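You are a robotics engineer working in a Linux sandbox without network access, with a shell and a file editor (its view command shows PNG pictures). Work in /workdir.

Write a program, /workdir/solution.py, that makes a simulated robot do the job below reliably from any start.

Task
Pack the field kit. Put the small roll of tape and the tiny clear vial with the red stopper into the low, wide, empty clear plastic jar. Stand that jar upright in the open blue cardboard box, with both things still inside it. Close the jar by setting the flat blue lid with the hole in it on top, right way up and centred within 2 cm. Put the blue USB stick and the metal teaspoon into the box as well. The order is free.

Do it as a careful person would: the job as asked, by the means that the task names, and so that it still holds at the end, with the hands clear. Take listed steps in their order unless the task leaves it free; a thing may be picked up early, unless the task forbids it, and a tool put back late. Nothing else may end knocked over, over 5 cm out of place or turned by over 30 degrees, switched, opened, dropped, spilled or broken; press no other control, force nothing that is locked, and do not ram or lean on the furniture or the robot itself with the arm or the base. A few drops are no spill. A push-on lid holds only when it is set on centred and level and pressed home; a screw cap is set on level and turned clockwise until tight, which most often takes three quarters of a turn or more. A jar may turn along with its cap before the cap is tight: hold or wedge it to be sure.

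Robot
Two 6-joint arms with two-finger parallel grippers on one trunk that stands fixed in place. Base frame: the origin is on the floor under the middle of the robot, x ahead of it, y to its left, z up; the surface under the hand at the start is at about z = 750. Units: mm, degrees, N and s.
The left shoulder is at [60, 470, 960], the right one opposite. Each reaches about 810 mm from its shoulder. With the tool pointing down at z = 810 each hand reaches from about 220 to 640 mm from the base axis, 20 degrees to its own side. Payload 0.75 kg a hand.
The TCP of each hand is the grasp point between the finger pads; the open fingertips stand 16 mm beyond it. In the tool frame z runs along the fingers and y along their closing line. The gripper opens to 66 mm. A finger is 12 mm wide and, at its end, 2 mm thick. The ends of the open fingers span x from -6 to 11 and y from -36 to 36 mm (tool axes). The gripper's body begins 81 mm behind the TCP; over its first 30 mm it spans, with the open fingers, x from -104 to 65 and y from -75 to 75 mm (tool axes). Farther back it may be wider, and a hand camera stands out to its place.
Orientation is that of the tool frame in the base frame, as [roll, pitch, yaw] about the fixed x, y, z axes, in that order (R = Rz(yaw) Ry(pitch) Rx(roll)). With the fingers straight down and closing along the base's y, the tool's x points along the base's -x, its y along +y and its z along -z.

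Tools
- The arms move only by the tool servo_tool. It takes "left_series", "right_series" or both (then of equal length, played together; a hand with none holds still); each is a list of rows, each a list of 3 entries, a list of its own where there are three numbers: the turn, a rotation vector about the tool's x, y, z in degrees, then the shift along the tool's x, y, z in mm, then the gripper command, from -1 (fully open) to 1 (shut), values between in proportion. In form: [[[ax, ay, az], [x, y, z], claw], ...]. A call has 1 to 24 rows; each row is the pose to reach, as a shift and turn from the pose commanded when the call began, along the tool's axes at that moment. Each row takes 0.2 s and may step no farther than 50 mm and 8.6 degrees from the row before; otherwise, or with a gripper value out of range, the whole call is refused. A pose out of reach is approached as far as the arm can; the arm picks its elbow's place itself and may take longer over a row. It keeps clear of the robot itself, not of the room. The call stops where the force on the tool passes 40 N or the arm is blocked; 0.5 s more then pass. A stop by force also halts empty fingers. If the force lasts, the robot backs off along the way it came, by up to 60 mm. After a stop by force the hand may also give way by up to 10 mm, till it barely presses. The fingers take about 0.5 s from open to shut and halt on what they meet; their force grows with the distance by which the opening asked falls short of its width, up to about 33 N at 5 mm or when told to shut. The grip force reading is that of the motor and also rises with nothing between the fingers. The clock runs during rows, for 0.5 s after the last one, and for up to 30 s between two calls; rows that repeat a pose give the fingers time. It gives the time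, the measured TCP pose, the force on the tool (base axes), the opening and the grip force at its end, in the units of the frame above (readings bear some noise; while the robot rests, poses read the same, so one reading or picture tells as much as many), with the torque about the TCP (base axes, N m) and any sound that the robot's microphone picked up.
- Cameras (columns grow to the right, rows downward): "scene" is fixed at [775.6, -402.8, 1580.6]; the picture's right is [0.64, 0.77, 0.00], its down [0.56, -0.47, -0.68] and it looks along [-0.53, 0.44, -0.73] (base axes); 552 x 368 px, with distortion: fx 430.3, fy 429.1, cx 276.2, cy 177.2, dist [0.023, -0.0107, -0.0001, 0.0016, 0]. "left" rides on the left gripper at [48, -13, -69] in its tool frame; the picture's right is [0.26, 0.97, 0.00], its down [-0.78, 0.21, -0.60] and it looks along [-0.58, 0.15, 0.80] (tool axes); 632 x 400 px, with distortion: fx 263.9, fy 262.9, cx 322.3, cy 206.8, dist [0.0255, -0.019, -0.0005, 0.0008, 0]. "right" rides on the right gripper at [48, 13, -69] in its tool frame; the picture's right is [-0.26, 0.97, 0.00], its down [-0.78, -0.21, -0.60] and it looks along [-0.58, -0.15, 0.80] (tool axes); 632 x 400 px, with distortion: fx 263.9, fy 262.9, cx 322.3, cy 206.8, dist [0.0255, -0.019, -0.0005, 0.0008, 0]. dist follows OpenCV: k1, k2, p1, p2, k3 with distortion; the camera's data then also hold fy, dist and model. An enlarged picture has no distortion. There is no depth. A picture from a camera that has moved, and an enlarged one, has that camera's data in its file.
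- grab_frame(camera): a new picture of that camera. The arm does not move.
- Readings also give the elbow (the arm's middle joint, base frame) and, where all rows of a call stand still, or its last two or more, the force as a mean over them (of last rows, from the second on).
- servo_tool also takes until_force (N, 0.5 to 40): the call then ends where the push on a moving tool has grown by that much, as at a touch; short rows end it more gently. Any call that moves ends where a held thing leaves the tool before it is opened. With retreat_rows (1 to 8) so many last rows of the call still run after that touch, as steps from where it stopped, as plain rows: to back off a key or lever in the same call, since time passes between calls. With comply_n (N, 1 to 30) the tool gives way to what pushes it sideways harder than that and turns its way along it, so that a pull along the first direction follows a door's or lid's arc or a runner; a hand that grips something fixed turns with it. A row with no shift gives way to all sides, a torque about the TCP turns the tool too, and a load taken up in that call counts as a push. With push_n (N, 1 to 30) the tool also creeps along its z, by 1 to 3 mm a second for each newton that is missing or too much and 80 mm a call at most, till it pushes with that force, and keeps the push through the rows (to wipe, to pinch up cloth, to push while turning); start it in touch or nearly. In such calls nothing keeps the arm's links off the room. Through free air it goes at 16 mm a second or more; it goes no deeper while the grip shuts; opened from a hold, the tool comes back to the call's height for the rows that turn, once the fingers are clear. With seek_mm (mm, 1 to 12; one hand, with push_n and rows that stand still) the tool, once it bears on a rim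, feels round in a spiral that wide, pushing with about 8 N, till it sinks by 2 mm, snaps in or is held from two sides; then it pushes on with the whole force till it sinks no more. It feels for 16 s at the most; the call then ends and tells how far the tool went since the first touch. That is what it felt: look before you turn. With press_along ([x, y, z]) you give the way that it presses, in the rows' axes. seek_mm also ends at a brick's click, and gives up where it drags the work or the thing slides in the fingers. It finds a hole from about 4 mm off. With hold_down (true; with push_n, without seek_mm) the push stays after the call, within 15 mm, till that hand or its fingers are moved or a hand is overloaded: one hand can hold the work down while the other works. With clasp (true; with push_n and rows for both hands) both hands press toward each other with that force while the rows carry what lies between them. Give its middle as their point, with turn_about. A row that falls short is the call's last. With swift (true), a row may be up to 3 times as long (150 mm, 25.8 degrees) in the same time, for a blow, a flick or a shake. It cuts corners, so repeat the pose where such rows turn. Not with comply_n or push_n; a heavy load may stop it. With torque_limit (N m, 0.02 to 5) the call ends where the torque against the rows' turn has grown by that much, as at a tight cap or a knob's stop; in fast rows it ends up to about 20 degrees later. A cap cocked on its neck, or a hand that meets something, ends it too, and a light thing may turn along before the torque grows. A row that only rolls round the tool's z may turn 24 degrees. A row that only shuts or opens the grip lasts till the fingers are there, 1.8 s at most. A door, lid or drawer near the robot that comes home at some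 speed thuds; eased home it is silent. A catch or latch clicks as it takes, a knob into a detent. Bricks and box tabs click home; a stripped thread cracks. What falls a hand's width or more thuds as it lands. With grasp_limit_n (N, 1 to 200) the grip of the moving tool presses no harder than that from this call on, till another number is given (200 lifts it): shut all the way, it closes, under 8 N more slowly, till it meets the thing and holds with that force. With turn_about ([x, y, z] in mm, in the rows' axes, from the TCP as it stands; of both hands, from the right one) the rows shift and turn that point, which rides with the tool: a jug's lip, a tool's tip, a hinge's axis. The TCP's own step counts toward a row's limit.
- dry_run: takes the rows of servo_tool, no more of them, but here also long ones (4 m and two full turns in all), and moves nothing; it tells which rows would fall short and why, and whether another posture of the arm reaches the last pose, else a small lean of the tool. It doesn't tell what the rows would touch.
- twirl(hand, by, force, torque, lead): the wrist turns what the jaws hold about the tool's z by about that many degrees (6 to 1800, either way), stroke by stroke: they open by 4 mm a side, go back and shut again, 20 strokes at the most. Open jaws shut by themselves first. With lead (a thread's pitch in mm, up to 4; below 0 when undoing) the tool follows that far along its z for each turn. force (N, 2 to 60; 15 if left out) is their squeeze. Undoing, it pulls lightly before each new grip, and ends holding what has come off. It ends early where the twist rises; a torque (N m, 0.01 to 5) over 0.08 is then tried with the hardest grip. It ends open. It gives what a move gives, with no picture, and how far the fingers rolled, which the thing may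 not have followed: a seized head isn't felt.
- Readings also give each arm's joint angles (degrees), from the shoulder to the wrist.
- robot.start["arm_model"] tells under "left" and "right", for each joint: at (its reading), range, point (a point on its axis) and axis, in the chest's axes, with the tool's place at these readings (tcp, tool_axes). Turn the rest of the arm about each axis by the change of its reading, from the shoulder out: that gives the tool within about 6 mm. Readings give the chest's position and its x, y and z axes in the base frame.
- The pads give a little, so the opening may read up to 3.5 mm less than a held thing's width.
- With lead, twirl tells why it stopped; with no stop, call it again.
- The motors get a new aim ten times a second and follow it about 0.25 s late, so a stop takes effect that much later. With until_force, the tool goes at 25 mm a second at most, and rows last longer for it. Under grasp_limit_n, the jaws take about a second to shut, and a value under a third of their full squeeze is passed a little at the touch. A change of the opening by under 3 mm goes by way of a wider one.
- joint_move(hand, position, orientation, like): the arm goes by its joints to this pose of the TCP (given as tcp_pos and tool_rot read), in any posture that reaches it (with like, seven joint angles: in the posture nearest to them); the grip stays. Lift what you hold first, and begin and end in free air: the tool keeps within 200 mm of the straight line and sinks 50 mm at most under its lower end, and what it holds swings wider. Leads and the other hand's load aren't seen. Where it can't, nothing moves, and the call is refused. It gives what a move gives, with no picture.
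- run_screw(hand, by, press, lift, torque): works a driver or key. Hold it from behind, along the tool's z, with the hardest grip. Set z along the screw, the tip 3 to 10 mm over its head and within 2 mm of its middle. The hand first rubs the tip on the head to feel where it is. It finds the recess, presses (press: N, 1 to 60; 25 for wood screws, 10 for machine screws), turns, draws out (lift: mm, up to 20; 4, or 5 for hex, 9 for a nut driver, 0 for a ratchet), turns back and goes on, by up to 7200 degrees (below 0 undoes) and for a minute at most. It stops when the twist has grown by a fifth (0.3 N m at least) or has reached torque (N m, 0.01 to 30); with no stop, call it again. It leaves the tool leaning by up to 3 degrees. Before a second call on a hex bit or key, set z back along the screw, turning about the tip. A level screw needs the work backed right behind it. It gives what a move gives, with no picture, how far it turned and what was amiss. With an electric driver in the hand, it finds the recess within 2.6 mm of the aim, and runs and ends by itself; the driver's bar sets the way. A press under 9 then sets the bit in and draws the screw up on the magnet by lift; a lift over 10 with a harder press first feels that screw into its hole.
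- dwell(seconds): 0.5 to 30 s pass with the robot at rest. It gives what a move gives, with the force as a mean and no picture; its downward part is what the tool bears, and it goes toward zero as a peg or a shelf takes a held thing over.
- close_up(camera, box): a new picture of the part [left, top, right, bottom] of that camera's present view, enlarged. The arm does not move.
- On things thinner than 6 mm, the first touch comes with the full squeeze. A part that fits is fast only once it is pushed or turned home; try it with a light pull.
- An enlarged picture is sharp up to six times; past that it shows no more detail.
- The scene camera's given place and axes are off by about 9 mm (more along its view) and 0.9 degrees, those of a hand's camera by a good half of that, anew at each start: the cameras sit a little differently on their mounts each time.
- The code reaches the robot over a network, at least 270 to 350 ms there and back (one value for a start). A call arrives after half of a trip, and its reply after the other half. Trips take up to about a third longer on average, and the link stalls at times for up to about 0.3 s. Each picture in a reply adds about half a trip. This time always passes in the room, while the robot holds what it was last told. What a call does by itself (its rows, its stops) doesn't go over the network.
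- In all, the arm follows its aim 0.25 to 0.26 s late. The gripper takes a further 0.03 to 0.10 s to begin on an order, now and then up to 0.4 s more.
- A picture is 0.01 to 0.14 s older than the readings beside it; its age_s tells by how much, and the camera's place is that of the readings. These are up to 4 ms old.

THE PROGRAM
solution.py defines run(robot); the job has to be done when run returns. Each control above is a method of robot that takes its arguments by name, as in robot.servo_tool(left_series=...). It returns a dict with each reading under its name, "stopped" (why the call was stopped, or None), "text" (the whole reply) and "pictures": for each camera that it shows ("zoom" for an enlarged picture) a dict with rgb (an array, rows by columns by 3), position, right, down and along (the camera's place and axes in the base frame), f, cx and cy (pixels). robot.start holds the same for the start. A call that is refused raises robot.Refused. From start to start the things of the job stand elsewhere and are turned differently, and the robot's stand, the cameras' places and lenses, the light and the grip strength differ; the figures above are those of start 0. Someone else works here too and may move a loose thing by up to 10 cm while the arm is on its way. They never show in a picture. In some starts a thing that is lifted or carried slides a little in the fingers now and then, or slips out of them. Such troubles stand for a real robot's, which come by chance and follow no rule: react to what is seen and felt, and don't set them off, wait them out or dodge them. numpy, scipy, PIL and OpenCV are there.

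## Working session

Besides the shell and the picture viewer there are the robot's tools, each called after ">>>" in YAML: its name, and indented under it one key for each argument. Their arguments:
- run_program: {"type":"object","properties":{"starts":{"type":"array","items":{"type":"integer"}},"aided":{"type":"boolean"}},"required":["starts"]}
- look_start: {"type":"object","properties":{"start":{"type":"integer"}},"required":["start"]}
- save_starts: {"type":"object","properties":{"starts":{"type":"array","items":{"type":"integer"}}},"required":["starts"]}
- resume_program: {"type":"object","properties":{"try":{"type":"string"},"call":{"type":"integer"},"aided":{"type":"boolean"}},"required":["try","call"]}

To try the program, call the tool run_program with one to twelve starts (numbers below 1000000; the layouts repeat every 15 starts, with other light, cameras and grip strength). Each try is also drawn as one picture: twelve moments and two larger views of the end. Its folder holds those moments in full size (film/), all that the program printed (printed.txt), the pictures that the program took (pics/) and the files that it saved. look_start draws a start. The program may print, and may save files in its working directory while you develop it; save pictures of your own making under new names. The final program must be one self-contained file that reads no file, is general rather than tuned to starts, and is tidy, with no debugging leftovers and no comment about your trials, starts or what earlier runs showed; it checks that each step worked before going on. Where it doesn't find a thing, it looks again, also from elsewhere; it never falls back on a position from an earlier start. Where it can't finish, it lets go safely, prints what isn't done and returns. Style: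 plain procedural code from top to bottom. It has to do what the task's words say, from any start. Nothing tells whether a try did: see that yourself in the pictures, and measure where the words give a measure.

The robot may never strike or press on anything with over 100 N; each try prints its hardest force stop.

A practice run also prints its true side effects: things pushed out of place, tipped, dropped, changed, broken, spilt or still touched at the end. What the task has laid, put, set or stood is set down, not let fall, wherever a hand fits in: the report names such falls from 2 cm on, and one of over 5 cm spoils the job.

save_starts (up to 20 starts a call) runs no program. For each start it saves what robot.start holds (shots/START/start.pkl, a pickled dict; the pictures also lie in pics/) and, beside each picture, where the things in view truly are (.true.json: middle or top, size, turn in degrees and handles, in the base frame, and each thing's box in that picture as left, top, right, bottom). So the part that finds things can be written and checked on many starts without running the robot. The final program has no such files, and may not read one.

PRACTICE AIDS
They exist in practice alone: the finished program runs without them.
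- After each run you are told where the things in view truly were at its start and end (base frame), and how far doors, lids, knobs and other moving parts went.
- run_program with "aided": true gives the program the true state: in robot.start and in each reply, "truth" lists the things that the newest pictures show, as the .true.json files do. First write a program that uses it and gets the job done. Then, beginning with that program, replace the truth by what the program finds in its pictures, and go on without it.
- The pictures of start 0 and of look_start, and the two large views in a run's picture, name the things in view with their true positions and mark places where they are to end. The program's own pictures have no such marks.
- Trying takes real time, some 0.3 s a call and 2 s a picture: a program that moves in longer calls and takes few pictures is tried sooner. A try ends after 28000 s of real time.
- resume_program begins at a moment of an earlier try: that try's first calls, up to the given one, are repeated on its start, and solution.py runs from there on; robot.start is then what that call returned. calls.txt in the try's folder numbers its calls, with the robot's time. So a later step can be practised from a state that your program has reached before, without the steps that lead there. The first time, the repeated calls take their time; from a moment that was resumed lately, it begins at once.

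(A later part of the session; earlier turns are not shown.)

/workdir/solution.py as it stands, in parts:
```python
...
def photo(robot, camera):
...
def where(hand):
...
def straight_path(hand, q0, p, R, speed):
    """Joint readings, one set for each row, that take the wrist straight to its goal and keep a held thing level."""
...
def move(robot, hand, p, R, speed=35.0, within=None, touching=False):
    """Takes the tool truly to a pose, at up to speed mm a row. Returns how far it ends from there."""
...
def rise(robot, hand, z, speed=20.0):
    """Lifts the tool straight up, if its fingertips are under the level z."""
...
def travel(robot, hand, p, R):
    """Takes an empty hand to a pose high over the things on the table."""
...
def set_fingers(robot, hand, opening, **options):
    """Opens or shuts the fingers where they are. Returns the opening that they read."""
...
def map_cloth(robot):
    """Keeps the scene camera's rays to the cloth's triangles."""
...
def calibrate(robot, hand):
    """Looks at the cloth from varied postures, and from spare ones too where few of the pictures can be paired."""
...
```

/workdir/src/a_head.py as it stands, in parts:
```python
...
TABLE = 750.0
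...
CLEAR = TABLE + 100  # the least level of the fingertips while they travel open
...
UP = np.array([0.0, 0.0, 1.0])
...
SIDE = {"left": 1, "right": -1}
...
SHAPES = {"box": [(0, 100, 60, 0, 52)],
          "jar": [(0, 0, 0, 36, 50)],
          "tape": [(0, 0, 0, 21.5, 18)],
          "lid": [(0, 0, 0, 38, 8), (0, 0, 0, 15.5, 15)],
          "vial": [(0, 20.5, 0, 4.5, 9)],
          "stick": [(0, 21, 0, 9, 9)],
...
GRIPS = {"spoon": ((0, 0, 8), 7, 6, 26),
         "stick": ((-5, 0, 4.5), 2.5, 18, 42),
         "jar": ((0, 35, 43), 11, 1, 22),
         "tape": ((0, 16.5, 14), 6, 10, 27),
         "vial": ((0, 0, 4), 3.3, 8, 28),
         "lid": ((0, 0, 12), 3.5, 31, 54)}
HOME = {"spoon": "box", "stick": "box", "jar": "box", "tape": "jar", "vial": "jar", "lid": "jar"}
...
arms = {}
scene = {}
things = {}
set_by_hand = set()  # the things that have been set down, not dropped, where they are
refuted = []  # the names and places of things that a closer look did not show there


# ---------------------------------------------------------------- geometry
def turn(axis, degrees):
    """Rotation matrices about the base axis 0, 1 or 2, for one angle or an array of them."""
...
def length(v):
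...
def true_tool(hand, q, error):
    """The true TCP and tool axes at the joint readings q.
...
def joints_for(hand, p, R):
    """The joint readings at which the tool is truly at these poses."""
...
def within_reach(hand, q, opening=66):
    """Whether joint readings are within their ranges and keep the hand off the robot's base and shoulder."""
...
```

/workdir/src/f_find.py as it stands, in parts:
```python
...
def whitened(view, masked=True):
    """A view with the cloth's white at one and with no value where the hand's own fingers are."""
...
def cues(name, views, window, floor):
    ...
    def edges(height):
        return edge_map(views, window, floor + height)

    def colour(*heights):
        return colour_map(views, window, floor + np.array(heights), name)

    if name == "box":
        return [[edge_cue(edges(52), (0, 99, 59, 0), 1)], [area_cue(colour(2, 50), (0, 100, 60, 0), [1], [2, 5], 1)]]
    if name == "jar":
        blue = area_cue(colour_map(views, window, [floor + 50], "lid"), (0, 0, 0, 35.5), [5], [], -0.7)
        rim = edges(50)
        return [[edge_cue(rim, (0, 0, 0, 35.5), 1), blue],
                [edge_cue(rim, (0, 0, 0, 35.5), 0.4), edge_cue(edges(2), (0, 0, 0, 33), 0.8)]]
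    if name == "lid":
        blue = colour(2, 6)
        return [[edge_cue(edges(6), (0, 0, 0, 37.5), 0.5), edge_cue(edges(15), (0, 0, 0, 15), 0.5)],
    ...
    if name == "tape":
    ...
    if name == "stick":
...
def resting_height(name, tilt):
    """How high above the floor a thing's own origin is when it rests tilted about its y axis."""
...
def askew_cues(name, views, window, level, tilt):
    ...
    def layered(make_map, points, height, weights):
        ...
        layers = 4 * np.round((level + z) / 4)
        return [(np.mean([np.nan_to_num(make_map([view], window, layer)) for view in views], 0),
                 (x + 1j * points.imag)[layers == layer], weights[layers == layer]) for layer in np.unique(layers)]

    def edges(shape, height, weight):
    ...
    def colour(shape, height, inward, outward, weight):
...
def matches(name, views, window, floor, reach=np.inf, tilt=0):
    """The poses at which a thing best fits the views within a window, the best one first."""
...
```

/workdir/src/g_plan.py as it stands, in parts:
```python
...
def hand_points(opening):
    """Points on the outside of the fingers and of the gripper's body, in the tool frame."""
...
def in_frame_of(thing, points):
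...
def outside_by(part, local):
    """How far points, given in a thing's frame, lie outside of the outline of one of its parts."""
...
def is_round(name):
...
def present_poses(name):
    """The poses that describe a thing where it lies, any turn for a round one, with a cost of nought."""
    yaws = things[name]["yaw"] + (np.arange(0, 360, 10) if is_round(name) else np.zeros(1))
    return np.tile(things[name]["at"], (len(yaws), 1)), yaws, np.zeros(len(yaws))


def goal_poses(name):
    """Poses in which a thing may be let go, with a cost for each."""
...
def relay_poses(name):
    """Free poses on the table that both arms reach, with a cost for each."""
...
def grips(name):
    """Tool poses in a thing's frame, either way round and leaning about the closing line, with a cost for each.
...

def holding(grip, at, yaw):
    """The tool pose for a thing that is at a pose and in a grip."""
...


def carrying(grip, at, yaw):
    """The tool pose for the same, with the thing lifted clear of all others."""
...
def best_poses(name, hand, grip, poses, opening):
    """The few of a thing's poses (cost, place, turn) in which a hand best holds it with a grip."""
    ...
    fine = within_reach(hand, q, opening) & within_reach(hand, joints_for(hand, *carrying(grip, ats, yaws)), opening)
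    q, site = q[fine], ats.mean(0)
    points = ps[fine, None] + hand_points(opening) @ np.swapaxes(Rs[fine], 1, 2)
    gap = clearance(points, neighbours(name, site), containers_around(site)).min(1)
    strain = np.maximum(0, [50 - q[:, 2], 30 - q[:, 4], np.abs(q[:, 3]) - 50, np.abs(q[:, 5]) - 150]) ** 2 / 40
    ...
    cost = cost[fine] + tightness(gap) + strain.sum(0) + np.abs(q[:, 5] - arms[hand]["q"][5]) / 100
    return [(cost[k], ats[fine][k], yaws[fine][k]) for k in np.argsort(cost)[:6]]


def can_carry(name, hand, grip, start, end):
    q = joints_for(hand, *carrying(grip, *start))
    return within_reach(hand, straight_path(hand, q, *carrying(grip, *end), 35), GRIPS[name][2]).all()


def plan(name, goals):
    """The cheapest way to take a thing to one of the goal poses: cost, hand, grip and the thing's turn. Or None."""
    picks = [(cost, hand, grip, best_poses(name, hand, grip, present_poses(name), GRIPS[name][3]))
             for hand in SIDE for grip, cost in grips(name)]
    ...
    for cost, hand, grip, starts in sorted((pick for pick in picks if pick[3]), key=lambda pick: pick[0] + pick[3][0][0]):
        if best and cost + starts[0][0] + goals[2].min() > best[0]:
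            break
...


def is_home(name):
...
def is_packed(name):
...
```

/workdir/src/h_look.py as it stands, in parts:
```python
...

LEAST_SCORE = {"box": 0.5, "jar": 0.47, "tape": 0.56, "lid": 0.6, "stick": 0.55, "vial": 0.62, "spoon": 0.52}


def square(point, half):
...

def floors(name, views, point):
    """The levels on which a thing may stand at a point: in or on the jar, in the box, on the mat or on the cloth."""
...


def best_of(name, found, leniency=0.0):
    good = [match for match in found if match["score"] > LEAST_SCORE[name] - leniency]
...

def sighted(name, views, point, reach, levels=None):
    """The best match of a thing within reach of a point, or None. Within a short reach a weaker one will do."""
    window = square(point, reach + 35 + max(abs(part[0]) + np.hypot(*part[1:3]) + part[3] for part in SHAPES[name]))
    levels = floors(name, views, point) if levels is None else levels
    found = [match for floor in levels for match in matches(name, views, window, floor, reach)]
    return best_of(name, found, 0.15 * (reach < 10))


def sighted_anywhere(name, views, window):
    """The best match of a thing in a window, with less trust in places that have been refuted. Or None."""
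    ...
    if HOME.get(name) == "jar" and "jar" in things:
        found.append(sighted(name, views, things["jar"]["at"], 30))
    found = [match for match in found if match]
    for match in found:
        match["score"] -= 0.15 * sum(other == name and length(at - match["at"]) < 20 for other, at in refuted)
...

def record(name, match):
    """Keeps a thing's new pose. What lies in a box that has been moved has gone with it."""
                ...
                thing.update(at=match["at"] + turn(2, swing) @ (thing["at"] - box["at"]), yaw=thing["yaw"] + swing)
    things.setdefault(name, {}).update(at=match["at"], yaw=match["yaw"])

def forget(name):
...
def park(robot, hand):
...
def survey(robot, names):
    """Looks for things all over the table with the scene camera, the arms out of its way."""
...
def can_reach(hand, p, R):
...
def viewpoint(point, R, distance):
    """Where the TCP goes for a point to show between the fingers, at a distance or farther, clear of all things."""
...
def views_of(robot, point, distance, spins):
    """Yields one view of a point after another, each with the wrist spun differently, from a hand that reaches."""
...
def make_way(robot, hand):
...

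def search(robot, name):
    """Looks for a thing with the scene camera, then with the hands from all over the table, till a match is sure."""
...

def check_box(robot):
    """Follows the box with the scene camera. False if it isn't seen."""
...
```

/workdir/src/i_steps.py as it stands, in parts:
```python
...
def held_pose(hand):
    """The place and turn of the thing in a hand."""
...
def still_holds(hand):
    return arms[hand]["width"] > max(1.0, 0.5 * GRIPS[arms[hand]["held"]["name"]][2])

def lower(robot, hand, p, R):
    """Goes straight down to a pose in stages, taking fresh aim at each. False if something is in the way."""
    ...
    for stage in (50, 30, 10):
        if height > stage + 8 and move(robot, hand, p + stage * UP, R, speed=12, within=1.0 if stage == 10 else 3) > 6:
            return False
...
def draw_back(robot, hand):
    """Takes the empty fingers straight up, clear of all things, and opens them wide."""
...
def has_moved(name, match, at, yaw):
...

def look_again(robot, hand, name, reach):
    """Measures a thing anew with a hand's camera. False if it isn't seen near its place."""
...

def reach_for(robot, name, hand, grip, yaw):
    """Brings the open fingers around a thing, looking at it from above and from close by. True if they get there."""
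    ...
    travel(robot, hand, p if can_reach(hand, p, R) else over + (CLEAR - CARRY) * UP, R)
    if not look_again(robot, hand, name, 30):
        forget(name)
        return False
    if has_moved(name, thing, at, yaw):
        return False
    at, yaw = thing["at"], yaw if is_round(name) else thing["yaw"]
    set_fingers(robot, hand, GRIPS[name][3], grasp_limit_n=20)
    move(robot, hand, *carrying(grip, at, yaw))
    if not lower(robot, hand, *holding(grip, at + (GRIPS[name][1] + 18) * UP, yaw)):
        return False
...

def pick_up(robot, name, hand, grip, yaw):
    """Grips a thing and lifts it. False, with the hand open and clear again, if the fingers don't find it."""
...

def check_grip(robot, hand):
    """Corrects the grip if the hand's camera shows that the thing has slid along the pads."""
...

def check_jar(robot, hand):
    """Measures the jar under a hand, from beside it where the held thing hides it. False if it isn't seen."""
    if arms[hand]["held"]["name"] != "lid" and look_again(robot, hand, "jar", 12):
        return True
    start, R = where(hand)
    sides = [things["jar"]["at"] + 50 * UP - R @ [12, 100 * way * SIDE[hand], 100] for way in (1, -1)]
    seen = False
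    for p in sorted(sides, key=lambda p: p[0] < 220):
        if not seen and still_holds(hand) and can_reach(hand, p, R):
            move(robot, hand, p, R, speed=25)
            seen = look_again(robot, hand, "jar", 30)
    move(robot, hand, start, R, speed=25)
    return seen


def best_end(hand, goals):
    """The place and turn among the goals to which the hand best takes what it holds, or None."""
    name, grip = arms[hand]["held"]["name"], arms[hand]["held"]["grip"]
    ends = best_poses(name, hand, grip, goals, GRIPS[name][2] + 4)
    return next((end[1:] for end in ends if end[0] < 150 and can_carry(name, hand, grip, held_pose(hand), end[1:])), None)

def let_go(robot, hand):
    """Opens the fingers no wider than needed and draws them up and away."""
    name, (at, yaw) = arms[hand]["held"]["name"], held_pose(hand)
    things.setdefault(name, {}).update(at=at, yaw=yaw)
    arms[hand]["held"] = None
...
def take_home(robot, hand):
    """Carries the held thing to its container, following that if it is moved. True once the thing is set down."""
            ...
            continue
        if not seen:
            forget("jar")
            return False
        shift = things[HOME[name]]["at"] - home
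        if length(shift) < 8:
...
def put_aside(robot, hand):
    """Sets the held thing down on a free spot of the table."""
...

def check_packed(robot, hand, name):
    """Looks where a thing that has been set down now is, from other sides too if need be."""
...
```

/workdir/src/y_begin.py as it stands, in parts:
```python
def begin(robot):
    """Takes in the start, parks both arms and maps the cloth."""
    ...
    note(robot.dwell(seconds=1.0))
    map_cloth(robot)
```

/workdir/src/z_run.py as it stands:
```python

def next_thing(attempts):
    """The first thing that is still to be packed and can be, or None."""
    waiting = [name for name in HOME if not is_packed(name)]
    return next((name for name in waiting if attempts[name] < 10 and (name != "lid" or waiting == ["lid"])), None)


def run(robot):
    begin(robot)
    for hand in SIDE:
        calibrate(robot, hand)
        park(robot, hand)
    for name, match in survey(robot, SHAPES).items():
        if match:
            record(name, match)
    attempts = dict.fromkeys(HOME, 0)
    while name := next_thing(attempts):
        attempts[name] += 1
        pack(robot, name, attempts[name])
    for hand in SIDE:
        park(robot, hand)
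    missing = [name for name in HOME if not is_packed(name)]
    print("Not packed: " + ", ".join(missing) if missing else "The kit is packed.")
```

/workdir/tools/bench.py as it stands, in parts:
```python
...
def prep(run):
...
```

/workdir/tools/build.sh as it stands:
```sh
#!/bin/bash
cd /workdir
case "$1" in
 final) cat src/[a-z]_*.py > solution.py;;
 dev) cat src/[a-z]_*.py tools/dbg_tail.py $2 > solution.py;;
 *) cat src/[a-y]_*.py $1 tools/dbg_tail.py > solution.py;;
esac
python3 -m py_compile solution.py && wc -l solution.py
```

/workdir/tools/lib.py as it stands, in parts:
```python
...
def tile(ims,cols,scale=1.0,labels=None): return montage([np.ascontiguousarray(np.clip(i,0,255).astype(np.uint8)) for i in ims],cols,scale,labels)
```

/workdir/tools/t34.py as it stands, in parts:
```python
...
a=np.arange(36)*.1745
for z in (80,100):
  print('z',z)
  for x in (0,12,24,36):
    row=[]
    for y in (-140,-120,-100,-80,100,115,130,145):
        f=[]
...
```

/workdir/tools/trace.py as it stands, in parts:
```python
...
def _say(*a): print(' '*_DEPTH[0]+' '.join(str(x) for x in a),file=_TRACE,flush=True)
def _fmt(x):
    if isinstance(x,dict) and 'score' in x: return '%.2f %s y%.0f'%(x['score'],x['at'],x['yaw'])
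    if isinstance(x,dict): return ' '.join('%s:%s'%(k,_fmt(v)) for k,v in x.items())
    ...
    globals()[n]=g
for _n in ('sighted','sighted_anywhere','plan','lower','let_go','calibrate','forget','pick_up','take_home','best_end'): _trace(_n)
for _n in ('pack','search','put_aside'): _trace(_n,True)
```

```bash
cd /workdir/tools; sed -i 's/for z in (80,100)/for z in (50,65)/; s/(-140,-120,-100,-80,100,115,130,145)/(85,95,105,115,125)/; s/for x in (0,12,24,36)/for x in (0,10,20,30)/' t34.py; python3 t34.py
```

```text
z 50
0 85:0.58/0.64 95:0.72/0.72 105:0.75/0.78 115:0.78/0.97 125:0.69/1.00
10 85:0.67/0.67 95:0.83/0.75 105:0.89/0.86 115:0.83/1.00 125:0.75/1.00
20 85:0.92/0.72 95:1.00/0.81 105:0.81/0.92 115:0.75/1.00 125:0.64/1.00
30 85:0.94/0.78 95:0.81/0.92 105:0.72/1.00 115:0.64/1.00 125:0.58/1.00
z 65
0 85:0.58/0.58 95:0.64/0.64 105:0.81/0.72 115:0.89/0.83 125:0.94/1.00
10 85:0.69/0.64 95:0.86/0.72 105:1.00/0.78 115:1.00/0.92 125:0.97/1.00
20 85:0.83/0.69 95:0.97/0.75 105:1.00/0.83 115:0.92/1.00 125:0.81/1.00
30 85:0.89/0.75 95:1.00/0.83 105:0.89/1.00 115:0.78/1.00 125:0.69/1.00
```

```bash
cd /workdir; python3 - <<'E'
def sub(f,a,b):
    s=open('src/'+f).read(); assert s.count(a)==1,(f,a,s.count(a)); open('src/'+f,'w').write(s.replace(a,b))
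def between(f,a,b,new):
    s=open('src/'+f).read(); i=s.index(a); j=s.index(b,i) if b else len(s); open('src/'+f,'w').write(s[:i]+new+s[j:])
sub('a_head.py','''things = {}
''','''things = {}  # place, turn, and tilt about its own y axis of each thing that is known to be somewhere
''')
sub('a_head.py','''refuted = []  # the names and places of things that a closer look did not show there
''','''refuted = []  # the names and places of things that a closer look did not show there
lost = set()  # the things that a search of the whole table did not find
''')
sub('f_find.py','''        return [(np.mean([np.nan_to_num(make_map([view], window, layer)) for view in views], 0),
                 (x + 1j * points.imag)[layers == layer], weights[layers == layer]) for layer in np.unique(layers)]
''','''        maps = {layer: np.array([make_map([view], window, layer) for view in views]) for layer in set(layers)}
        return [(np.nansum(stack, 0) / np.maximum(np.isfinite(stack).sum(0), 1.5),
                 (x + 1j * points.imag)[layers == layer], weights[layers == layer]) for layer, stack in maps.items()]
''')
# planning
sub('g_plan.py','''    """The poses that describe a thing where it lies, any turn for a round one, with a cost of nought."""
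    yaws = things[name]["yaw"] + (np.arange(0, 360, 10) if is_round(name) else np.zeros(1))
    return np.tile(things[name]["at"], (len(yaws), 1)), yaws, np.zeros(len(yaws))
''','''    """The poses that describe a thing where it lies, any turn for an upright round one, with a cost of nought."""
    thing = things[name]
    yaws = thing["yaw"] + np.arange(0, 360, 10 if is_round(name) and not thing["tilt"] else 360)
    return np.tile(thing["at"], (len(yaws), 1)), yaws, np.zeros(len(yaws))
''')
sub('g_plan.py','''def holding(grip, at, yaw):''','''def tilted(grip, tilt):
    return turn(1, tilt) @ grip[0], turn(1, tilt) @ grip[1]


def holding(grip, at, yaw):''')
sub('g_plan.py','''    q, site = q[fine], ats.mean(0)
    points = ps[fine, None] + hand_points(opening) @ np.swapaxes(Rs[fine], 1, 2)
''','''    hull = hand_points(opening)
    fine &= ps[:, 2] + (hull @ grip[1][2] + 0.12 * hull[:, 2]).min() > TABLE
    q, site = q[fine], ats.mean(0)
    points = ps[fine, None] + hull @ np.swapaxes(Rs[fine], 1, 2)
''')
sub('g_plan.py','''    return [(cost[k], ats[fine][k], yaws[fine][k]) for k in np.argsort(cost)[:6]]''','''    return [(cost[k], ats[fine][k], yaws[fine][k]) for k in np.argsort(cost)[:6] if cost[k] < 150]''')
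between('g_plan.py','    picks = [(cost, hand','        if best and cost','''    poses, tilt = present_poses(name), things[name]["tilt"]
    picks = [(cost, hand, grip, starts) for hand in SIDE for grip, cost in grips(name)
             if (starts := best_poses(name, hand, tilted(grip, tilt), poses, GRIPS[name][3]))]
    best = None
    for cost, hand, grip, starts in sorted(picks, key=lambda pick: pick[0] + pick[3][0][0]):
''')
# looking
sub('h_look.py','''"tape": 0.56,''','''"tape": 0.58,''')
sub('h_look.py','''"spoon": 0.52}
''','''"spoon": 0.52}
TILTS = {"lid": range(14, 85, 7), "jar": range(20, 91, 10), "tape": (45, 90), "spoon": (-45, -35, -25, 25, 35, 45)}
''')
between('h_look.py','def best_of(','def sighted(','''def best_of(found):
    return max((match for match in found if match), key=lambda match: match["score"], default=None)


def is_sure(name, match):
    return match is not None and match["score"] > LEAST_SCORE[name] + 0.1


''')
sub('h_look.py','''    found = [match for floor in levels for match in matches(name, views, window, floor, reach)]
    return best_of(name, found, 0.15 * (reach < 10))
''','''    return best_of(match for floor in levels for match in matches(name, views, window, floor, reach)
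                   if match["score"] > LEAST_SCORE[name] - 0.15 * (reach < 10))
''')
sub('h_look.py','''    window = square(point, reach + 35 + max(abs(part[0]) + np.hypot(*part[1:3]) + part[3] for part in SHAPES[name]))
''','''    window = square(point, reach + 35 + extent(name))
''')
sub('h_look.py','''def floors(''','''def extent(name):
    return max(abs(part[0]) + np.hypot(*part[1:3]) + part[3] for part in SHAPES[name])


def floors(''')
between('h_look.py','''    found = [match for match in found if match]
    for match''','def record(','''    for match in filter(None, found):
        match["score"] -= 0.15 * sum(other == name and length(at - match["at"]) < 20 for other, at in refuted)
    return best_of(match for match in found if match and match["score"] > LEAST_SCORE[name] - 0.2)


''')
sub('h_look.py','''things["jar"]["at"], 30))''','''things["jar"]["at"], 30))''')
sub('h_look.py','''update(at=match["at"], yaw=match["yaw"])''','''update(at=match["at"], yaw=match["yaw"], tilt=match["tilt"])''')
between('h_look.py','def search(','def check_box(','''def sighted_askew(robot, name, point):
    """Looks from three sides for a thing that leans or lies on its side near a point, then again where it seems to be."""
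    tilts = TILTS[name]
    for reach in (110, 12):
        views = sum(views_of(robot, point, 130, [0, 100, -100]), [])
        window = square(point, reach + 20 + extent(name))
        best = best_of(match for tilt in tilts if views for match in matches(name, views, window, TABLE + 1, reach, tilt))
        if best is None or best["score"] < LEAST_SCORE[name] - 0.1:
            return None
        point, tilts = best["at"], best["tilt"] + np.array([-6, -3, 0, 3, 6])
    return best if best["score"] > LEAST_SCORE[name] else None


def search(robot, name):
    """Looks for a thing with the scene camera, then with the hands from all over the table, till a match is sure."""
    best = survey(robot, [name])[name]
    last = [at for other, at in refuted if other == name][-1:]
    points = last + [thing["at"] for thing in (best, things.get("box")) if thing]
    points += [np.array([x, y, TABLE]) for y in (350, 175, 0, -175, -350) for x in (280, 440, 600)]
    for k, (spin, point) in enumerate(itertools.product((0, 100), points)):
        if is_sure(name, best) or best and (spin or best["tilt"]):
            break
        for views in views_of(robot, point, 130, [spin]):
            best = best_of([best, sighted_anywhere(name, views, square(point, 200))])
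        if k < len(last) and name in TILTS and not is_sure(name, best):
            best = best_of([best, sighted_askew(robot, name, point)])
    if best:
        record(name, best)
    else:
        lost.add(name)
    return best is not None


def look_around(robot, hand, name):
    """Measures a thing anew with a hand's camera, from other sides too if need be. If it isn't seen it is forgotten."""
    point = things[name]["at"]
    for views in itertools.chain([[whitened(photo(robot, hand))]], views_of(robot, point, 110, [90, -90, 0])):
        if HOME[name] == "jar" and name != "lid" and is_home(name):
            record("jar", sighted("jar", views, things["jar"]["at"], 20) or things["jar"])
        if match := sighted(name, views, point, 30):
            record(name, match)
            return True
    forget(name)
    return False


''')
# steps
sub('i_steps.py','0.5 * GRIPS','0.4 * GRIPS')
sub('i_steps.py','else 3) > 6:','else 3) > 8:')
between('i_steps.py','def look_again(','def reach_for(','')
sub('i_steps.py','''    if not look_again(robot, hand, name, 30):
        forget(name)
        return False
    if has_moved(name, thing, at, yaw):
        return False
    at, yaw = thing["at"], yaw if is_round(name) else thing["yaw"]
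    set_fingers(robot, hand, GRIPS[name][3], grasp_limit_n=20)
    move(robot, hand, *carrying(grip, at, yaw))
''','''    if not look_around(robot, hand, name) or has_moved(name, thing, at, yaw):
        return False
    at, yaw = thing["at"], yaw if is_round(name) else thing["yaw"]
    make_way(robot, hand)
    travel(robot, hand, *carrying(grip, at, yaw))
    set_fingers(robot, hand, GRIPS[name][3], grasp_limit_n=20)
''')
between('i_steps.py','def pick_up(','def check_grip(','''def reach_askew(robot, name, hand, grip, yaw):
    """Brings the open fingers around a tilted thing, along its own axis. True if they get there."""
    at, tilt = things[name]["at"], things[name]["tilt"]
    p, R = holding(tilted(grip, tilt), at, yaw)
    near = p + turn(2, yaw) @ turn(1, tilt) @ UP * (GRIPS[name][1] + 12)
    forget(name)
    make_way(robot, hand)
    travel(robot, hand, near + (CLEAR - TABLE) * UP, R)
    set_fingers(robot, hand, GRIPS[name][3], grasp_limit_n=20)
    return lower(robot, hand, near, R) and move(robot, hand, p, R, speed=5, touching=True) < 8


def pick_up(robot, name, hand, grip, yaw):
    """Grips a thing, lifts it and holds it upright. False, with the hand open and clear, if the fingers miss it."""
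    askew = things[name]["tilt"]
    if (reach_askew if askew else reach_for)(robot, name, hand, grip, yaw):
        arms[hand]["held"] = {"name": name, "grip": grip}
        if set_fingers(robot, hand, 0) < GRIPS[name][2] + 6 and still_holds(hand):
            set_by_hand.discard(name)
            if askew:
                rise(robot, hand, CLEAR, speed=15)
            move(robot, hand, *carrying(grip, *held_pose(hand)), speed=15)
            return True
        arms[hand]["held"] = None
        set_fingers(robot, hand, max(GRIPS[name][3], arms[hand]["width"] + 8))
    draw_back(robot, hand)
    return False


''')
between('i_steps.py','def check_jar(','def best_end(','''def check_jar(robot, hand):
    """Measures the jar under a hand, from beside it where the held thing hides it. False if it isn't seen."""
    at, (start, tool) = things["jar"]["at"], where(hand)
    match = arms[hand]["held"]["name"] != "lid" and sighted("jar", [whitened(photo(robot, hand))], at, 12)
    tools = turn(2, [0, 30, -30, 60, -60, 90, -90, 130, -130]) @ tool
    sides = [(p, R) for p, R in zip(at + 50 * UP - tools @ [18, 110 * SIDE[hand], 70], tools)
             if can_reach(hand, p, R) and can_go(hand, arms[hand]["q"], p, R, arms[hand]["width"])]
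    for p, R in sorted(sides, key=lambda side: side[0][0] < 220)[:3:2]:
        if not match and still_holds(hand):
            move(robot, hand, p, R, speed=25)
            match = sighted("jar", [whitened(photo(robot, hand))], at, 30)
            if still_holds(hand):
                move(robot, hand, start, tool, speed=25)
    if match:
        record("jar", match)
    return bool(match)


''')
sub('g_plan.py','''def can_carry(name, hand, grip, start, end):
    q = joints_for(hand, *carrying(grip, *start))
    return within_reach(hand, straight_path(hand, q, *carrying(grip, *end), 35), GRIPS[name][2]).all()
''','''def can_go(hand, q, p, R, opening):
    return within_reach(hand, straight_path(hand, q, p, R, 35), opening).all()


def can_carry(name, hand, grip, start, end):
    return can_go(hand, joints_for(hand, *carrying(grip, *start)), *carrying(grip, *end), GRIPS[name][2])
''')
sub('i_steps.py','''if can_reach(hand, p, R) and can_go(''','''if can_go(''')
sub('i_steps.py','''end[0] < 150 and ''','')
sub('i_steps.py','''update(at=at, yaw=yaw)''','''update(at=at, yaw=yaw, tilt=0)''')
sub('i_steps.py','''        if not seen:
            forget("jar")
            return False
''','''        if not seen and not things["jar"].get("doubted"):
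            # It is looked for with an empty hand. If that still shows it here, that is trusted.
            things["jar"]["doubted"] = True
            return False
''')
between('i_steps.py','def check_packed(',None,'''def check_place(robot, hand, name):
    """Looks where a thing that has been set down now is."""
    R = where(hand)[1]
    p = viewpoint(things[name]["at"], R, 110)
    if can_reach(hand, p, R):
        travel(robot, hand, p, R)
    look_around(robot, hand, name)


def pack(robot, name, attempt):
    """One attempt to get a thing into its container, by way of the table if it lies askew or no one hand can do it."""
    if not all(other in things or search(robot, other) for other in ("box", HOME[name], name)) or is_packed(name):
        return
    upright = not things[name]["tilt"]
    option = upright and plan(name, goal_poses(name))
    direct = option and option[0] < 60 + 30 * attempt
    option = option if direct else plan(name, relay_poses(name))
    if upright and is_home(name) and (not option or attempt > 7):
        set_by_hand.add(name)  # it has slipped into its container, and no hand gets at it there
    elif not option:
        forget(name)
    elif pick_up(robot, name, *option[1:]):
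        hand = option[1]
        if direct and take_home(robot, hand):
            check_place(robot, hand, name)
        elif still_holds(hand):
            put_aside(robot, hand)
            if direct and HOME[name] == "jar":
                check_place(robot, hand, "jar")
        else:
            let_go(robot, hand)
            forget(name)


''')
open('src/z_run.py','w').write('''def next_thing(attempts):
    """The first thing that is still to be packed and can be, or None. The lid waits for what goes into the jar."""
    for name, home in HOME.items():
        ready = home == "box" or is_packed("jar") and (name != "lid" or is_packed("tape") and is_packed("vial"))
        if ready and not is_packed(name) and attempts[name] < 10 and not lost & {"box", name}:
            return name
    return None


def pack_all(robot):
    for hand in SIDE:
        if not (calibrate(robot, hand) or calibrate(robot, hand)):
            print(f"The {hand} hand's camera could not be calibrated.")
            return
        park(robot, hand)
    for name, match in survey(robot, SHAPES).items():
        if match:
            record(name, match)
    attempts = dict.fromkeys(HOME, 0)
    while name := next_thing(attempts):
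        attempts[name] += 1
        pack(robot, name, attempts[name])


def run(robot):
    try:
        begin(robot)
        pack_all(robot)
    except robot.Refused as refusal:
        print("The robot refused a call:", refusal)
    for hand, arm in arms.items():
        with contextlib.suppress(robot.Refused):
            if arm["held"]:
                put_aside(robot, hand)
            park(robot, hand)
    missing = [name for name in HOME if not is_packed(name)]
    print("Not packed: " + ", ".join(missing) if missing else "The kit is packed.")
''')
sub('y_begin.py','''    map_cloth(robot)

''','''    map_cloth(robot)
''') if open('src/y_begin.py').read().endswith('\n\n\n\n') else None
E
sed -i "s/'best_end'): _trace/'best_end','sighted_askew'): _trace/; s/return '%.2f %s y%.0f'%(x\['score'\],x\['at'\],x\['yaw'\])/return '%.2f %s y%.0f'%(x['score'],x['at'],x['yaw'])+(' t%.0f'%x['tilt'] if x['tilt'] else '')/" tools/trace.py
tools/build.sh dev tools/trace.py; cat tools/t10.py; python3 -m pyflakes solution.py 2>&1 | head
```

```text
1521 solution.py
from lib import *
import time
d=load('004_start0')
for h in arms: arms[h]['error']=np.zeros(17)
NAMES={'open kit box':'box','collecting jar':'jar','tape roll':'tape','jar lid':'lid','usb stick':'stick','teaspoon':'spoon','small vial':'vial'}
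def layout(s):
    T={}
    for f in glob.glob(f'../shots/{s}/pics/*.true.json'):
        for t in json.load(open(f))['things']: T[t['name']]=t
    things.clear(); set_by_hand.clear()
    for n,m in NAMES.items():
        if n in T: t=T[n]; things[m]={'at':np.array(t['centre'][:2]+[t['foot_top_z'][0]]),'yaw':t['yaw']}
    things['vial']={'at':things['jar']['at']+[-80,-32,0],'yaw':90.}
def sim(name):
    out=''
    for attempt in (1,2,3):
        t0=time.time(); goals=goal_poses(name); o=plan(name,goals); direct=o is not None and o[0]<60+30*attempt
        if not direct: out+='RELAY(%s) '%(o and round(o[0])); goals=relay_poses(name); o=plan(name,goals)
        if not o: return name+' NONE'
        cost,hand,grip,yaw=o
        end=next(e for e in best_poses(name,hand,grip,goals,GRIPS[name][2]+4) if can_carry(name,hand,grip,(things[name]['at'],yaw),e[1:]))
        el=min(joints_for(hand,*f(grip,*x))[2] for f in (holding,carrying) for x in ((things[name]['at'],yaw),end[1:]))
        things[name]={'at':end[1].copy(),'yaw':end[2]}
        if direct: break
    set_by_hand.add(name)
    if name=='tape': things[name]['at'][2]=756
    tip=round(np.degrees(np.arcsin(grip[1][2,1])))
    return out+'%s %s l%d%s c%.0f e%.0f %.0fs'%(name,hand[0],round(np.degrees(np.arcsin(-grip[1][2,0]))),' t%d'%tip if tip else '',cost,el,time.time()-t0)
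if __name__=='__main__':
  for s in range(15):
    layout(s)
    print(s,' | '.join(sim(n) for n in HOME),flush=True)
python3.13: No module named pyflakes
```

```bash
cd /workdir/tools; sed -i "s/'yaw':t\['yaw'\]}/'yaw':t['yaw'],'tilt':0}/; s/'yaw':90.}/'yaw':90.,'tilt':0}/; s/'yaw':end\[2\]}/'yaw':end[2],'tilt':0}/" t10.py; OMP_NUM_THREADS=1 python3 t10.py | sed 's/ [0-9]*s |/ |/g' | cut -c1-170
```

```text
0 spoon r l0 c2 e73 | stick l l-15 c11 e48 | jar l l0 c14 e43 | tape l l0 c34 e62 | vial l l0 c12 e60 | lid l l0 c0 e61 0s
1 spoon r l-5 c4 e42 | stick l l0 c11 e56 | jar l l0 c14 e43 | tape l l0 c34 e83 | vial l l0 c12 e60 | lid l l0 c0 e83 0s
2 spoon r l0 c1 e84 | stick l l-15 c7 e42 | jar l l0 c13 e54 | tape l l0 c35 e73 | vial l l0 c12 e74 | lid l l0 c0 e73 0s
3 spoon r l0 c2 e43 | stick l l0 c13 e53 | jar l l0 c20 e42 | tape l l0 c35 e66 | vial l l0 c12 e60 | lid l l0 c0 e65 0s
4 spoon r l0 c2 e79 | stick l l20 c12 e42 | jar l l0 c14 e42 | tape l l0 c34 e46 | vial l l0 c12 e48 | lid l l0 c0 e44 0s
5 spoon r l-5 c1 e105 | RELAY(118) stick r l-10 c7 e38 | jar l l20 c20 e44 | tape l l15 c50 e36 | vial l l15 c23 e34 | lid r l0 c0 e55 0s
6 spoon r l-10 t-12 c43 e93 | stick r l5 c1 e61 | jar l l10 c17 e34 | tape l l10 c46 e33 | vial l l15 c18 e36 | lid r l10 c2 e41 0s
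7 spoon r l-5 c3 e72 | stick l l5 c14 e40 | jar l l5 c24 e44 | tape l l0 c36 e39 | vial l l5 c12 e43 | lid l l5 c1 e43 0s
8 spoon r l0 c1 e67 | stick l l15 c40 e35 | jar l l-20 c29 e44 | tape l l10 c42 e36 | vial l l15 c16 e42 | lid r l0 c0 e56 0s
9 spoon r l-5 c1 e79 | stick l l0 c12 e44 | jar l l0 c16 e42 | tape l l0 c35 e55 | vial l l0 c12 e59 | lid l l0 c0 e55 0s
10 spoon r l0 c1 e80 | stick l l-20 c10 e45 | jar l l0 c14 e41 | tape l l0 c35 e43 | vial l l0 c12 e42 | lid r l0 c1 e46 0s
11 spoon r l0 c2 e43 | stick l l-5 c9 e57 | jar l l0 c17 e43 | tape l l0 c34 e72 | vial l l0 c12 e60 | lid l l0 c0 e70 0s
12 spoon r l0 c1 e95 | stick l l15 c42 e33 | jar l l10 c26 e33 | tape l l10 c43 e38 | vial l l10 c16 e38 | lid l l-15 c4 e47 0s
13 spoon r l0 c2 e77 | stick l l20 c12 e48 | jar l l0 c14 e42 | tape l l0 c34 e59 | vial l l0 c12 e59 | lid l l0 c0 e57 0s
14 spoon r l-5 c1 e77 | stick l l5 c13 e44 | jar l l0 c24 e42 | tape l l0 c34 e46 | vial l l0 c12 e48 | lid l l0 c0 e44 0s
```

```bash
cd /workdir; cat > tools/stage.py <<'E'
# ---- recovery test (development only): lets each thing go once over the box's wall
_STAGED=set(); _take_home=take_home
def take_home(robot,hand):
    name=arms[hand]['held']['name']
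    if name in _STAGED or name not in _DROP: return _take_home(robot,hand)
    _STAGED.add(name)
    rng=np.random.default_rng(int(things['box']['at'][0]*100)+len(name))
    end=best_end(hand,goal_poses(name)); grip=arms[hand]['held']['grip']
    path=straight_path(hand,arms[hand]['q'],*carrying(grip,*end),3)
    ps,Rs=true_tool(hand,path,arms[hand]['error'])
    ats=ps-(Rs@grip[1].T)@grip[0]
    out=outside_by(SHAPES['box'][0],in_frame_of(things['box'],ats)); want=rng.uniform(-12,16)
    k=np.argmin(abs(out-want)); move(robot,hand,ps[k],Rs[k],speed=25)
    set_fingers(robot,hand,arms[hand]['width']+14); rise(robot,hand,CLEAR); set_fingers(robot,hand,0)
    photo(robot,'scene'); photo(robot,hand)
    t=_TRUTH.get({'jar':'collecting jar','tape':'tape roll','lid':'jar lid','stick':'usb stick','spoon':'teaspoon','vial':'small vial'}[name],{})
    _say('STAGED',name,'out %.0f'%out[k],t.get('centre'),'yaw',t.get('yaw'),'tilt',t.get('tilt'),'age',_ROBOT[0].calls-t.get('at',0))
    return False
_DROP=('spoon','stick','lid')
E
cat tools/trace.py tools/stage.py > /tmp/tail.py; tools/build.sh dev /tmp/tail.py
```

```text
1540 solution.py
```

>>> run_program:
  starts: [39,40,44]
  aided: true

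```text
start 39: the program ran to its end; ended at 1431 s after 536 calls; force stops 0; side effects: none; picture: runs/012_start39/film.png
truly, at the start (base frame, mm): tape roll middle [263.0, 331.0, 759.0], turned 179.0 degrees; collecting jar middle [565.0, 182.0, 778.0], turned -90.0 degrees; kit box inside top [315.0, -61.0, 752.0], turned -8.0 degrees; jar lid middle [367.0, 106.0, 757.0], turned 129.0 degrees; usb stick middle [368.0, 206.0, 754.0], turned 103.0 degrees; open kit box middle [315.0, -61.0, 776.0], turned -8.0 degrees; teaspoon middle [252.0, -300.0, 757.0], turned -26.0 degrees; foam disc middle [533.0, -14.0, 767.0], turned 83.0 degrees; filter tube middle [548.0, -16.0, 769.0], turned 83.0 degrees; filter pad middle [543.0, -15.0, 764.0], turned 84.0 degrees; quartz sand sachet middle [541.0, 49.0, 759.0]; filter tube middle [599.0, -22.0, 769.0], turned 83.0 degrees; vial stopper middle [485.0, 171.0, 758.0], turned 0.0 degrees; enamel dish middle [601.0, -103.0, 756.0], turned -90.0 degrees; funnel middle [587.0, 98.0, 772.0], turned -90.0 degrees; filter tube middle [613.0, 36.0, 769.0], turned -39.0 degrees
truly, at the end (base frame, mm): tape roll middle [258.0, -43.0, 765.0], turned 146.0 degrees; collecting jar middle [266.0, -45.0, 777.0], turned -128.0 degrees; small vial middle [263.0, -47.0, 778.0], turned -126.0 degrees; kit box inside top [315.0, -67.0, 752.0], turned -7.0 degrees; jar lid middle [267.0, -45.0, 804.0], turned 79.0 degrees; usb stick middle [321.0, -47.0, 756.0], turned -115.0 degrees; open kit box middle [315.0, -67.0, 776.0], turned -7.0 degrees; teaspoon middle [333.0, -80.0, 759.0], turned 15.0 degrees; sponge middle [505.0, -670.0, 766.0]; porcelain sand sachet middle [525.0, 261.0, 758.0];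 small bag middle [600.0, 383.0, 753.0], turned -94.0 degrees
truly, parts that move: salt jar clasp turns from 0 (shut) to 155 (open) degrees: 155 at the start, 155 to 155 on the way, 155 at the end
p:spoon p:spoon s:spoon p:stick p:stick p:stick s:stick p:stick s:stick p:jar p:tape p:vial p:lid p:lid s:lid p:left p:lid !! 440 stopped in row 14 (left hand): the held 
p:lid s:lid p:left p:lid The kit is packed.

start 40: the program ran to its end; ended at 1764 s after 663 calls; force stops 0; side effects: none; picture: runs/012_start40/film.png
truly, at the start (base frame, mm): tape roll middle [392.0, 132.0, 759.0], turned 151.0 degrees; collecting jar middle [565.0, 182.0, 778.0], turned -90.0 degrees; small vial middle [485.0, 146.0, 757.0], turned 0.0 degrees; kit box inside top [325.0, -74.0, 752.0], turned 11.0 degrees; jar lid middle [228.0, 75.0, 757.0], turned -111.0 degrees; usb stick middle [376.0, 54.0, 754.0], turned -180.0 degrees; open kit box middle [325.0, -74.0, 776.0], turned 11.0 degrees; teaspoon middle [308.0, -220.0, 757.0], turned -26.0 degrees; foam disc middle [533.0, -14.0, 767.0], turned 83.0 degrees; filter tube middle [548.0, -16.0, 769.0], turned 83.0 degrees; filter pad middle [543.0, -16.0, 764.0], turned 84.0 degrees; quartz sand sachet middle [541.0, 49.0, 759.0]; filter tube middle [599.0, -23.0, 769.0], turned 83.0 degrees; enamel dish middle [600.0, -103.0, 756.0], turned -90.0 degrees; vial stopper middle [485.0, 171.0, 758.0], turned 0.0 degrees; salt jar clasp middle [659.0, -170.0, 782.0], turned to 155.0 degrees (shut 0.0, open 155.0)
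truly, at the end (base frame, mm): tape roll middle [269.0, -79.0, 765.0], turned -166.0 degrees; collecting jar middle [269.0, -70.0, 777.0], turned -121.0 degrees; small vial middle [267.0, -77.0, 778.0], turned -42.0 degrees; kit box inside top [325.0, -76.0, 752.0], turned 11.0 degrees; jar lid middle [270.0, -70.0, 804.0], turned -62.0 degrees; usb stick middle [424.0, -42.0, 806.0], turned -8.0 degrees; open kit box middle [325.0, -76.0, 776.0], turned 11.0 degrees; teaspoon middle [347.0, -68.0, 760.0], turned 51.0 degrees; sponge middle [505.0, -670.0, 766.0]; porcelain sand sachet middle [525.0, 260.0, 758.0]; small bag middle [600.0, 383.0, 753.0], turned -94.0 degrees
truly, parts that move: salt jar clasp turns from 0 (shut) to 155 (open) degrees: 155 at the start, 155 to 155 on the way, 155 at the end; lamp head turns from 0 (shut) to 45 (open) degrees: -0 at the start, -0 to -0 on the way, -0 at the end; soda jar clasp turns from 0 (shut) to 155 (open) degrees: 155 at the start, 155 to 155 on the way, 155 at the end; salt jar lid turns from 0 (shut) to 203 (open) degrees: 203.2 at the start, 203.2 to 203.2 on the way, 203.2 at the end; module button slides from 0 (shut) to 2 (open) mm: -0 at the start, -0 to -0 on the way, -0 at the end
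p:spoon p:spoon s:spoon p:spoon p:stick p:stick s:stick p:stick s:stick p:stick s:stick p:stick s:stick p:jar p:tape p:vial p:lid p:lid s:lid p:right p:lid !! 620 stopped in row 8 (right hand): the held 
p:lid s:lid Not packed: stick

start 44: the program ran to its end; ended at 1136 s after 432 calls; force stops 0; side effects: none; picture: runs/012_start44/film.png
truly, at the start (base frame, mm): tape roll middle [276.0, 250.0, 759.0], turned -7.0 degrees; collecting jar middle [565.0, 182.0, 778.0], turned -90.0 degrees; small vial middle [485.0, 146.0, 757.0], turned 0.0 degrees; kit box inside top [330.0, -70.0, 752.0], turned 0.0 degrees; jar lid middle [254.0, 134.0, 757.0], turned -120.0 degrees; usb stick middle [349.0, 182.0, 754.0], turned 114.0 degrees; open kit box middle [330.0, -70.0, 776.0], turned 0.0 degrees; teaspoon middle [260.0, -322.0, 757.0], turned 41.0 degrees; foam disc middle [533.0, -14.0, 767.0], turned 83.0 degrees; filter tube middle [548.0, -16.0, 769.0], turned 83.0 degrees; filter pad middle [543.0, -16.0, 764.0], turned 84.0 degrees; quartz sand sachet middle [541.0, 49.0, 759.0]; filter tube middle [599.0, -23.0, 769.0], turned 83.0 degrees; lamp head middle [605.0, 380.0, 1303.0], turned to -0.0 degrees (shut 0.0, open 45.0); enamel dish middle [600.0, -103.0, 756.0], turned -90.0 degrees; vial stopper middle [485.0, 171.0, 758.0], turned 0.0 degrees
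truly, at the end (base frame, mm): tape roll middle [273.0, -53.0, 765.0], turned -27.0 degrees; collecting jar middle [282.0, -53.0, 777.0], turned -139.0 degrees; small vial middle [278.0, -51.0, 778.0], turned -65.0 degrees; kit box inside top [329.0, -73.0, 752.0], turned 1.0 degrees; jar lid middle [282.0, -53.0, 807.0], turned -131.0 degrees; usb stick middle [326.0, -59.0, 756.0], turned 96.0 degrees; open kit box middle [329.0, -73.0, 776.0], turned 1.0 degrees; teaspoon middle [350.0, -88.0, 759.0], turned 24.0 degrees; sponge middle [505.0, -670.0, 766.0]; porcelain sand sachet middle [525.0, 260.0, 758.0]
truly, parts that move: lamp head turns from 0 (shut) to 45 (open) degrees: -0 at the start, -0 to -0 on the way, -0 at the end; salt jar clasp turns from 0 (shut) to 155 (open) degrees: 155 at the start, 155 to 155 on the way, 155 at the end
p:spoon p:spoon s:spoon p:stick p:stick s:stick p:jar p:tape p:vial p:lid p:lid s:lid p:left p:lid The kit is packed.
```

```bash
cd /workdir; for s in 39 40 44; do echo == $s; grep -E "STAGED|askew|search .* =|!!|pick_up|> put_aside|take_home|sighted_anywhere .* = 0" runs/012_start$s/trace.txt | tail -n +8 | grep -v "take_home.*True" | cut -c1-130 | uniq | head -48; done
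```

```text
== 39
 STAGED spoon out -4 [303.0, -94.0, 759.0] yaw -14.0 tilt 13 age 0
  sighted_anywhere spoon = 0.74 [297.9 -92.0 752.0] y350 
 search spoon = True 
 pick_up spoon right = True w5.2
 pick_up stick left = False w66.0
  sighted_anywhere stick = 0.88 [383.5 261.0 750.0] y105 
 search stick = True 
 pick_up stick left = True w17.1
 STAGED stick out -3 [332.0, 36.0, 754.0] yaw 86.0 tilt 180 age 0
  sighted_anywhere stick = 0.73 [332.3  35.4 750.0] y86 
 search stick = True 
 pick_up stick left = True w17.2
 pick_up jar left = True w3.0
 pick_up tape left = True w10.3
 pick_up vial left = True w7.6
 pick_up lid left = True w30.9
 STAGED lid out 11 [305.0, 18.0, 786.0] yaw 136.0 tilt 57 age 0
  sighted_askew lid = 0.79 [303.9  11.0 781.3] y84 t53 
 search lid = True 
 pick_up lid left = True w31.0
 > put_aside left call 413
 pick_up lid left = True w31.0
 !! stopped 440 servo_tool stopped in row 14 (left hand): the held thing left the tool; the commanded pose is now the measured one
 take_home left = False 
  sighted_askew lid = 0.76 [267.7  12.8 780.9] y84 t52 
 search lid = True 
 pick_up lid left = True w31.3
 > put_aside left call 484
 pick_up lid left = True w31.8
== 40
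  sighted_anywhere spoon = 0.54 [ 652.2 -526.2  750.0] y86 
  sighted_anywhere spoon = 0.70 [ 337.5 -171.2  750.0] y355 
 search spoon = True 
 pick_up spoon right = False w66.2
 pick_up spoon right = True w5.5
 pick_up stick left = True w17.1
 STAGED stick out 2 [424.0, -42.0, 806.0] yaw -9.0 tilt 0 age 0
  sighted_anywhere stick = 0.78 [399.5 -73.2 752.0] y351 
 search stick = True 
 pick_up stick right = False w66.0
  sighted_anywhere stick = 0.63 [399.5 -73.2 752.0] y351 
 search stick = True 
 pick_up stick right = False w66.0
  sighted_anywhere stick = 0.48 [399.5 -73.2 752.0] y351 
 search stick = True 
 pick_up stick right = False w66.0
 search stick = False 
 pick_up jar left = True w3.1
 pick_up tape left = True w10.3
 pick_up vial left = True w7.8
 pick_up lid right = True w31.7
 STAGED lid out 13 [252.0, -9.0, 787.0] yaw -136.0 tilt 62 age 0
  sighted_askew lid = 0.68 [255.3 -19.7 782.5] y101 t56 
 search lid = True 
 pick_up lid right = True w31.1
 > put_aside right call 591
 pick_up lid right = True w31.0
 !! stopped 620 servo_tool stopped in row 8 (right hand): the held thing left the tool; the commanded pose is now the measured one
 take_home right = False 
  sighted_anywhere lid = 0.87 [268.2 -38.5 801.0] y0 
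 search lid = True 
 pick_up lid right = True w31.4
== 44
  sighted_anywhere spoon = 0.68 [ 300.2 -100.8  752.0] y0 
 search spoon = True 
 pick_up spoon right = True w5.1
 pick_up stick left = True w16.7
 STAGED stick out -6 [350.0, -64.0, 763.0] yaw -62.0 tilt 167 age 0
  sighted_anywhere stick = 0.61 [332.5 -69.8 752.0] y283 
  sighted_anywhere stick = 0.86 [338.4 -63.6 752.0] y301 
 search stick = True 
 pick_up stick right = True w17.1
 pick_up jar left = True w3.2
 pick_up tape left = True w8.8
 pick_up vial left = True w8.1
 pick_up lid left = True w31.2
 STAGED lid out 12 [276.0, 6.0, 786.0] yaw -143.0 tilt 58 age 0
  sighted_askew lid = 0.74 [263.7  -1.3 781.3] y89 t53 
 search lid = True 
 pick_up lid left = True w31.2
 > put_aside left call 384
 pick_up lid right = True w31.6
```

```bash
cd /workdir; cat > tools/ed.py <<'E'
def sub(f,a,b):
    s=open('/workdir/src/'+f).read(); assert s.count(a)==1,(f,a,s.count(a)); open('/workdir/src/'+f,'w').write(s.replace(a,b))
def between(f,a,b,new):
    s=open('/workdir/src/'+f).read(); i=s.index(a); j=s.index(b,i) if b else len(s); open('/workdir/src/'+f,'w').write(s[:i]+new+s[j:])
E
cd tools; python3 - <<'E'
from ed import *
sub('f_find.py','''    if name == "jar":
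        return [edges((0, 0, 0, 35.5), 50, 1), edges((0, 0, 0, 33), 2, 1)]
''','''    if name == "jar":
        return [edges((0, 0, 0, 35.5), 50, 1), edges((0, 0, 0, 33), 2, 1)]
    if name == "stick":
        return [edges((-6, 20, 6, 3), 6, 0.6) + edges((23, 6, 6, 0), 6, 0.4), colour((-6, 20, 6, 3), 5, [2], [4], 1)]
    if name == "vial":
        return [edges((-4, 17, 0, 4), 4.5, 1), colour((21, 1, 1.5, 3), 4.5, [2], [5], 1)]
''')
sub('h_look.py','''TILTS = {"lid": range(14, 85, 7), "jar": range(20, 91, 10), "tape": (45, 90), "spoon": (-45, -35, -25, 25, 35, 45)}
''','''TILTS = {"jar": range(20, 91, 10), "tape": (45, 90), "lid": range(14, 85, 7), "stick": (-50, -25, 25, 50),
         "vial": (-50, -25, 25, 50), "spoon": (-45, -35, -25, 25, 35, 45)}
''')
between('h_look.py','def sighted_askew(','def search(','''def sighted_askew(robot, name, point):
    """Looks from three sides for a thing near a point that leans, lies on its side or rests on the box's walls."""
    rests = [(TABLE + 1, tilt) for tilt in TILTS[name]] + [(TABLE + SHAPES["box"][0][4], 4)]
    for reach in (110, 12):
        views = sum(views_of(robot, point, 130, [0, 100, -100]), [])
        window = square(point, reach + 20 + extent(name))
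        best = best_of(match for floor, tilt in rests if views
                       for match in matches(name, views, window, floor, reach, tilt))
        if best is None or best["score"] < LEAST_SCORE[name] - 0.1:
            return None
        point, tilt = best["at"], best["tilt"]
        rests = [(point[2] - resting_height(name, tilt), tilt + change) for change in (-6, -3, 0, 3, 6)]
    return best if best["score"] > LEAST_SCORE[name] else None


''')
E
cd ..; sed -i "s/^_DROP=.*/_DROP=('spoon','jar','tape','vial')/; s/rng.uniform(-12,16)/rng.uniform(-4,18)/" tools/stage.py; cat tools/trace.py tools/stage.py > /tmp/tail.py; tools/build.sh dev /tmp/tail.py
cd tools; cat > t35.py <<'E'
from data import *
d=prep('012_start40'); V=d['views']
ns=[v['n'] for v in V if 'look_around' in v['stack'] and 'stick' in v['things'] and abs(v['things']['stick']['at'][0]-399.5)<1][:4]
print(ns); views=[whitened(V[n]) for n in ns[1:]]
p=np.array([399.5,-73,752])
for fl,tilt in [(751,t) for t in TILTS['stick']]+[(802,4)]:
    ms=matches('stick',views,square(p,160),fl,110,tilt); print(tilt,'%.2f %s y%.0f'%(ms[0]['score'],ms[0]['at'],ms[0]['yaw']))
E
python3 t35.py
```

```text
1547 solution.py
[62, 63, 64, 65]
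-50 0.25 [416.0 -41.2 774.0] y94
-25 0.23 [427.0 -24.5 763.7] y268
25 0.25 [421.5  -9.2 763.7] y274
50 0.28 [430.2 -36.2 774.0] y182
4 0.62 [425.5 -45.5 804.1] y352
```

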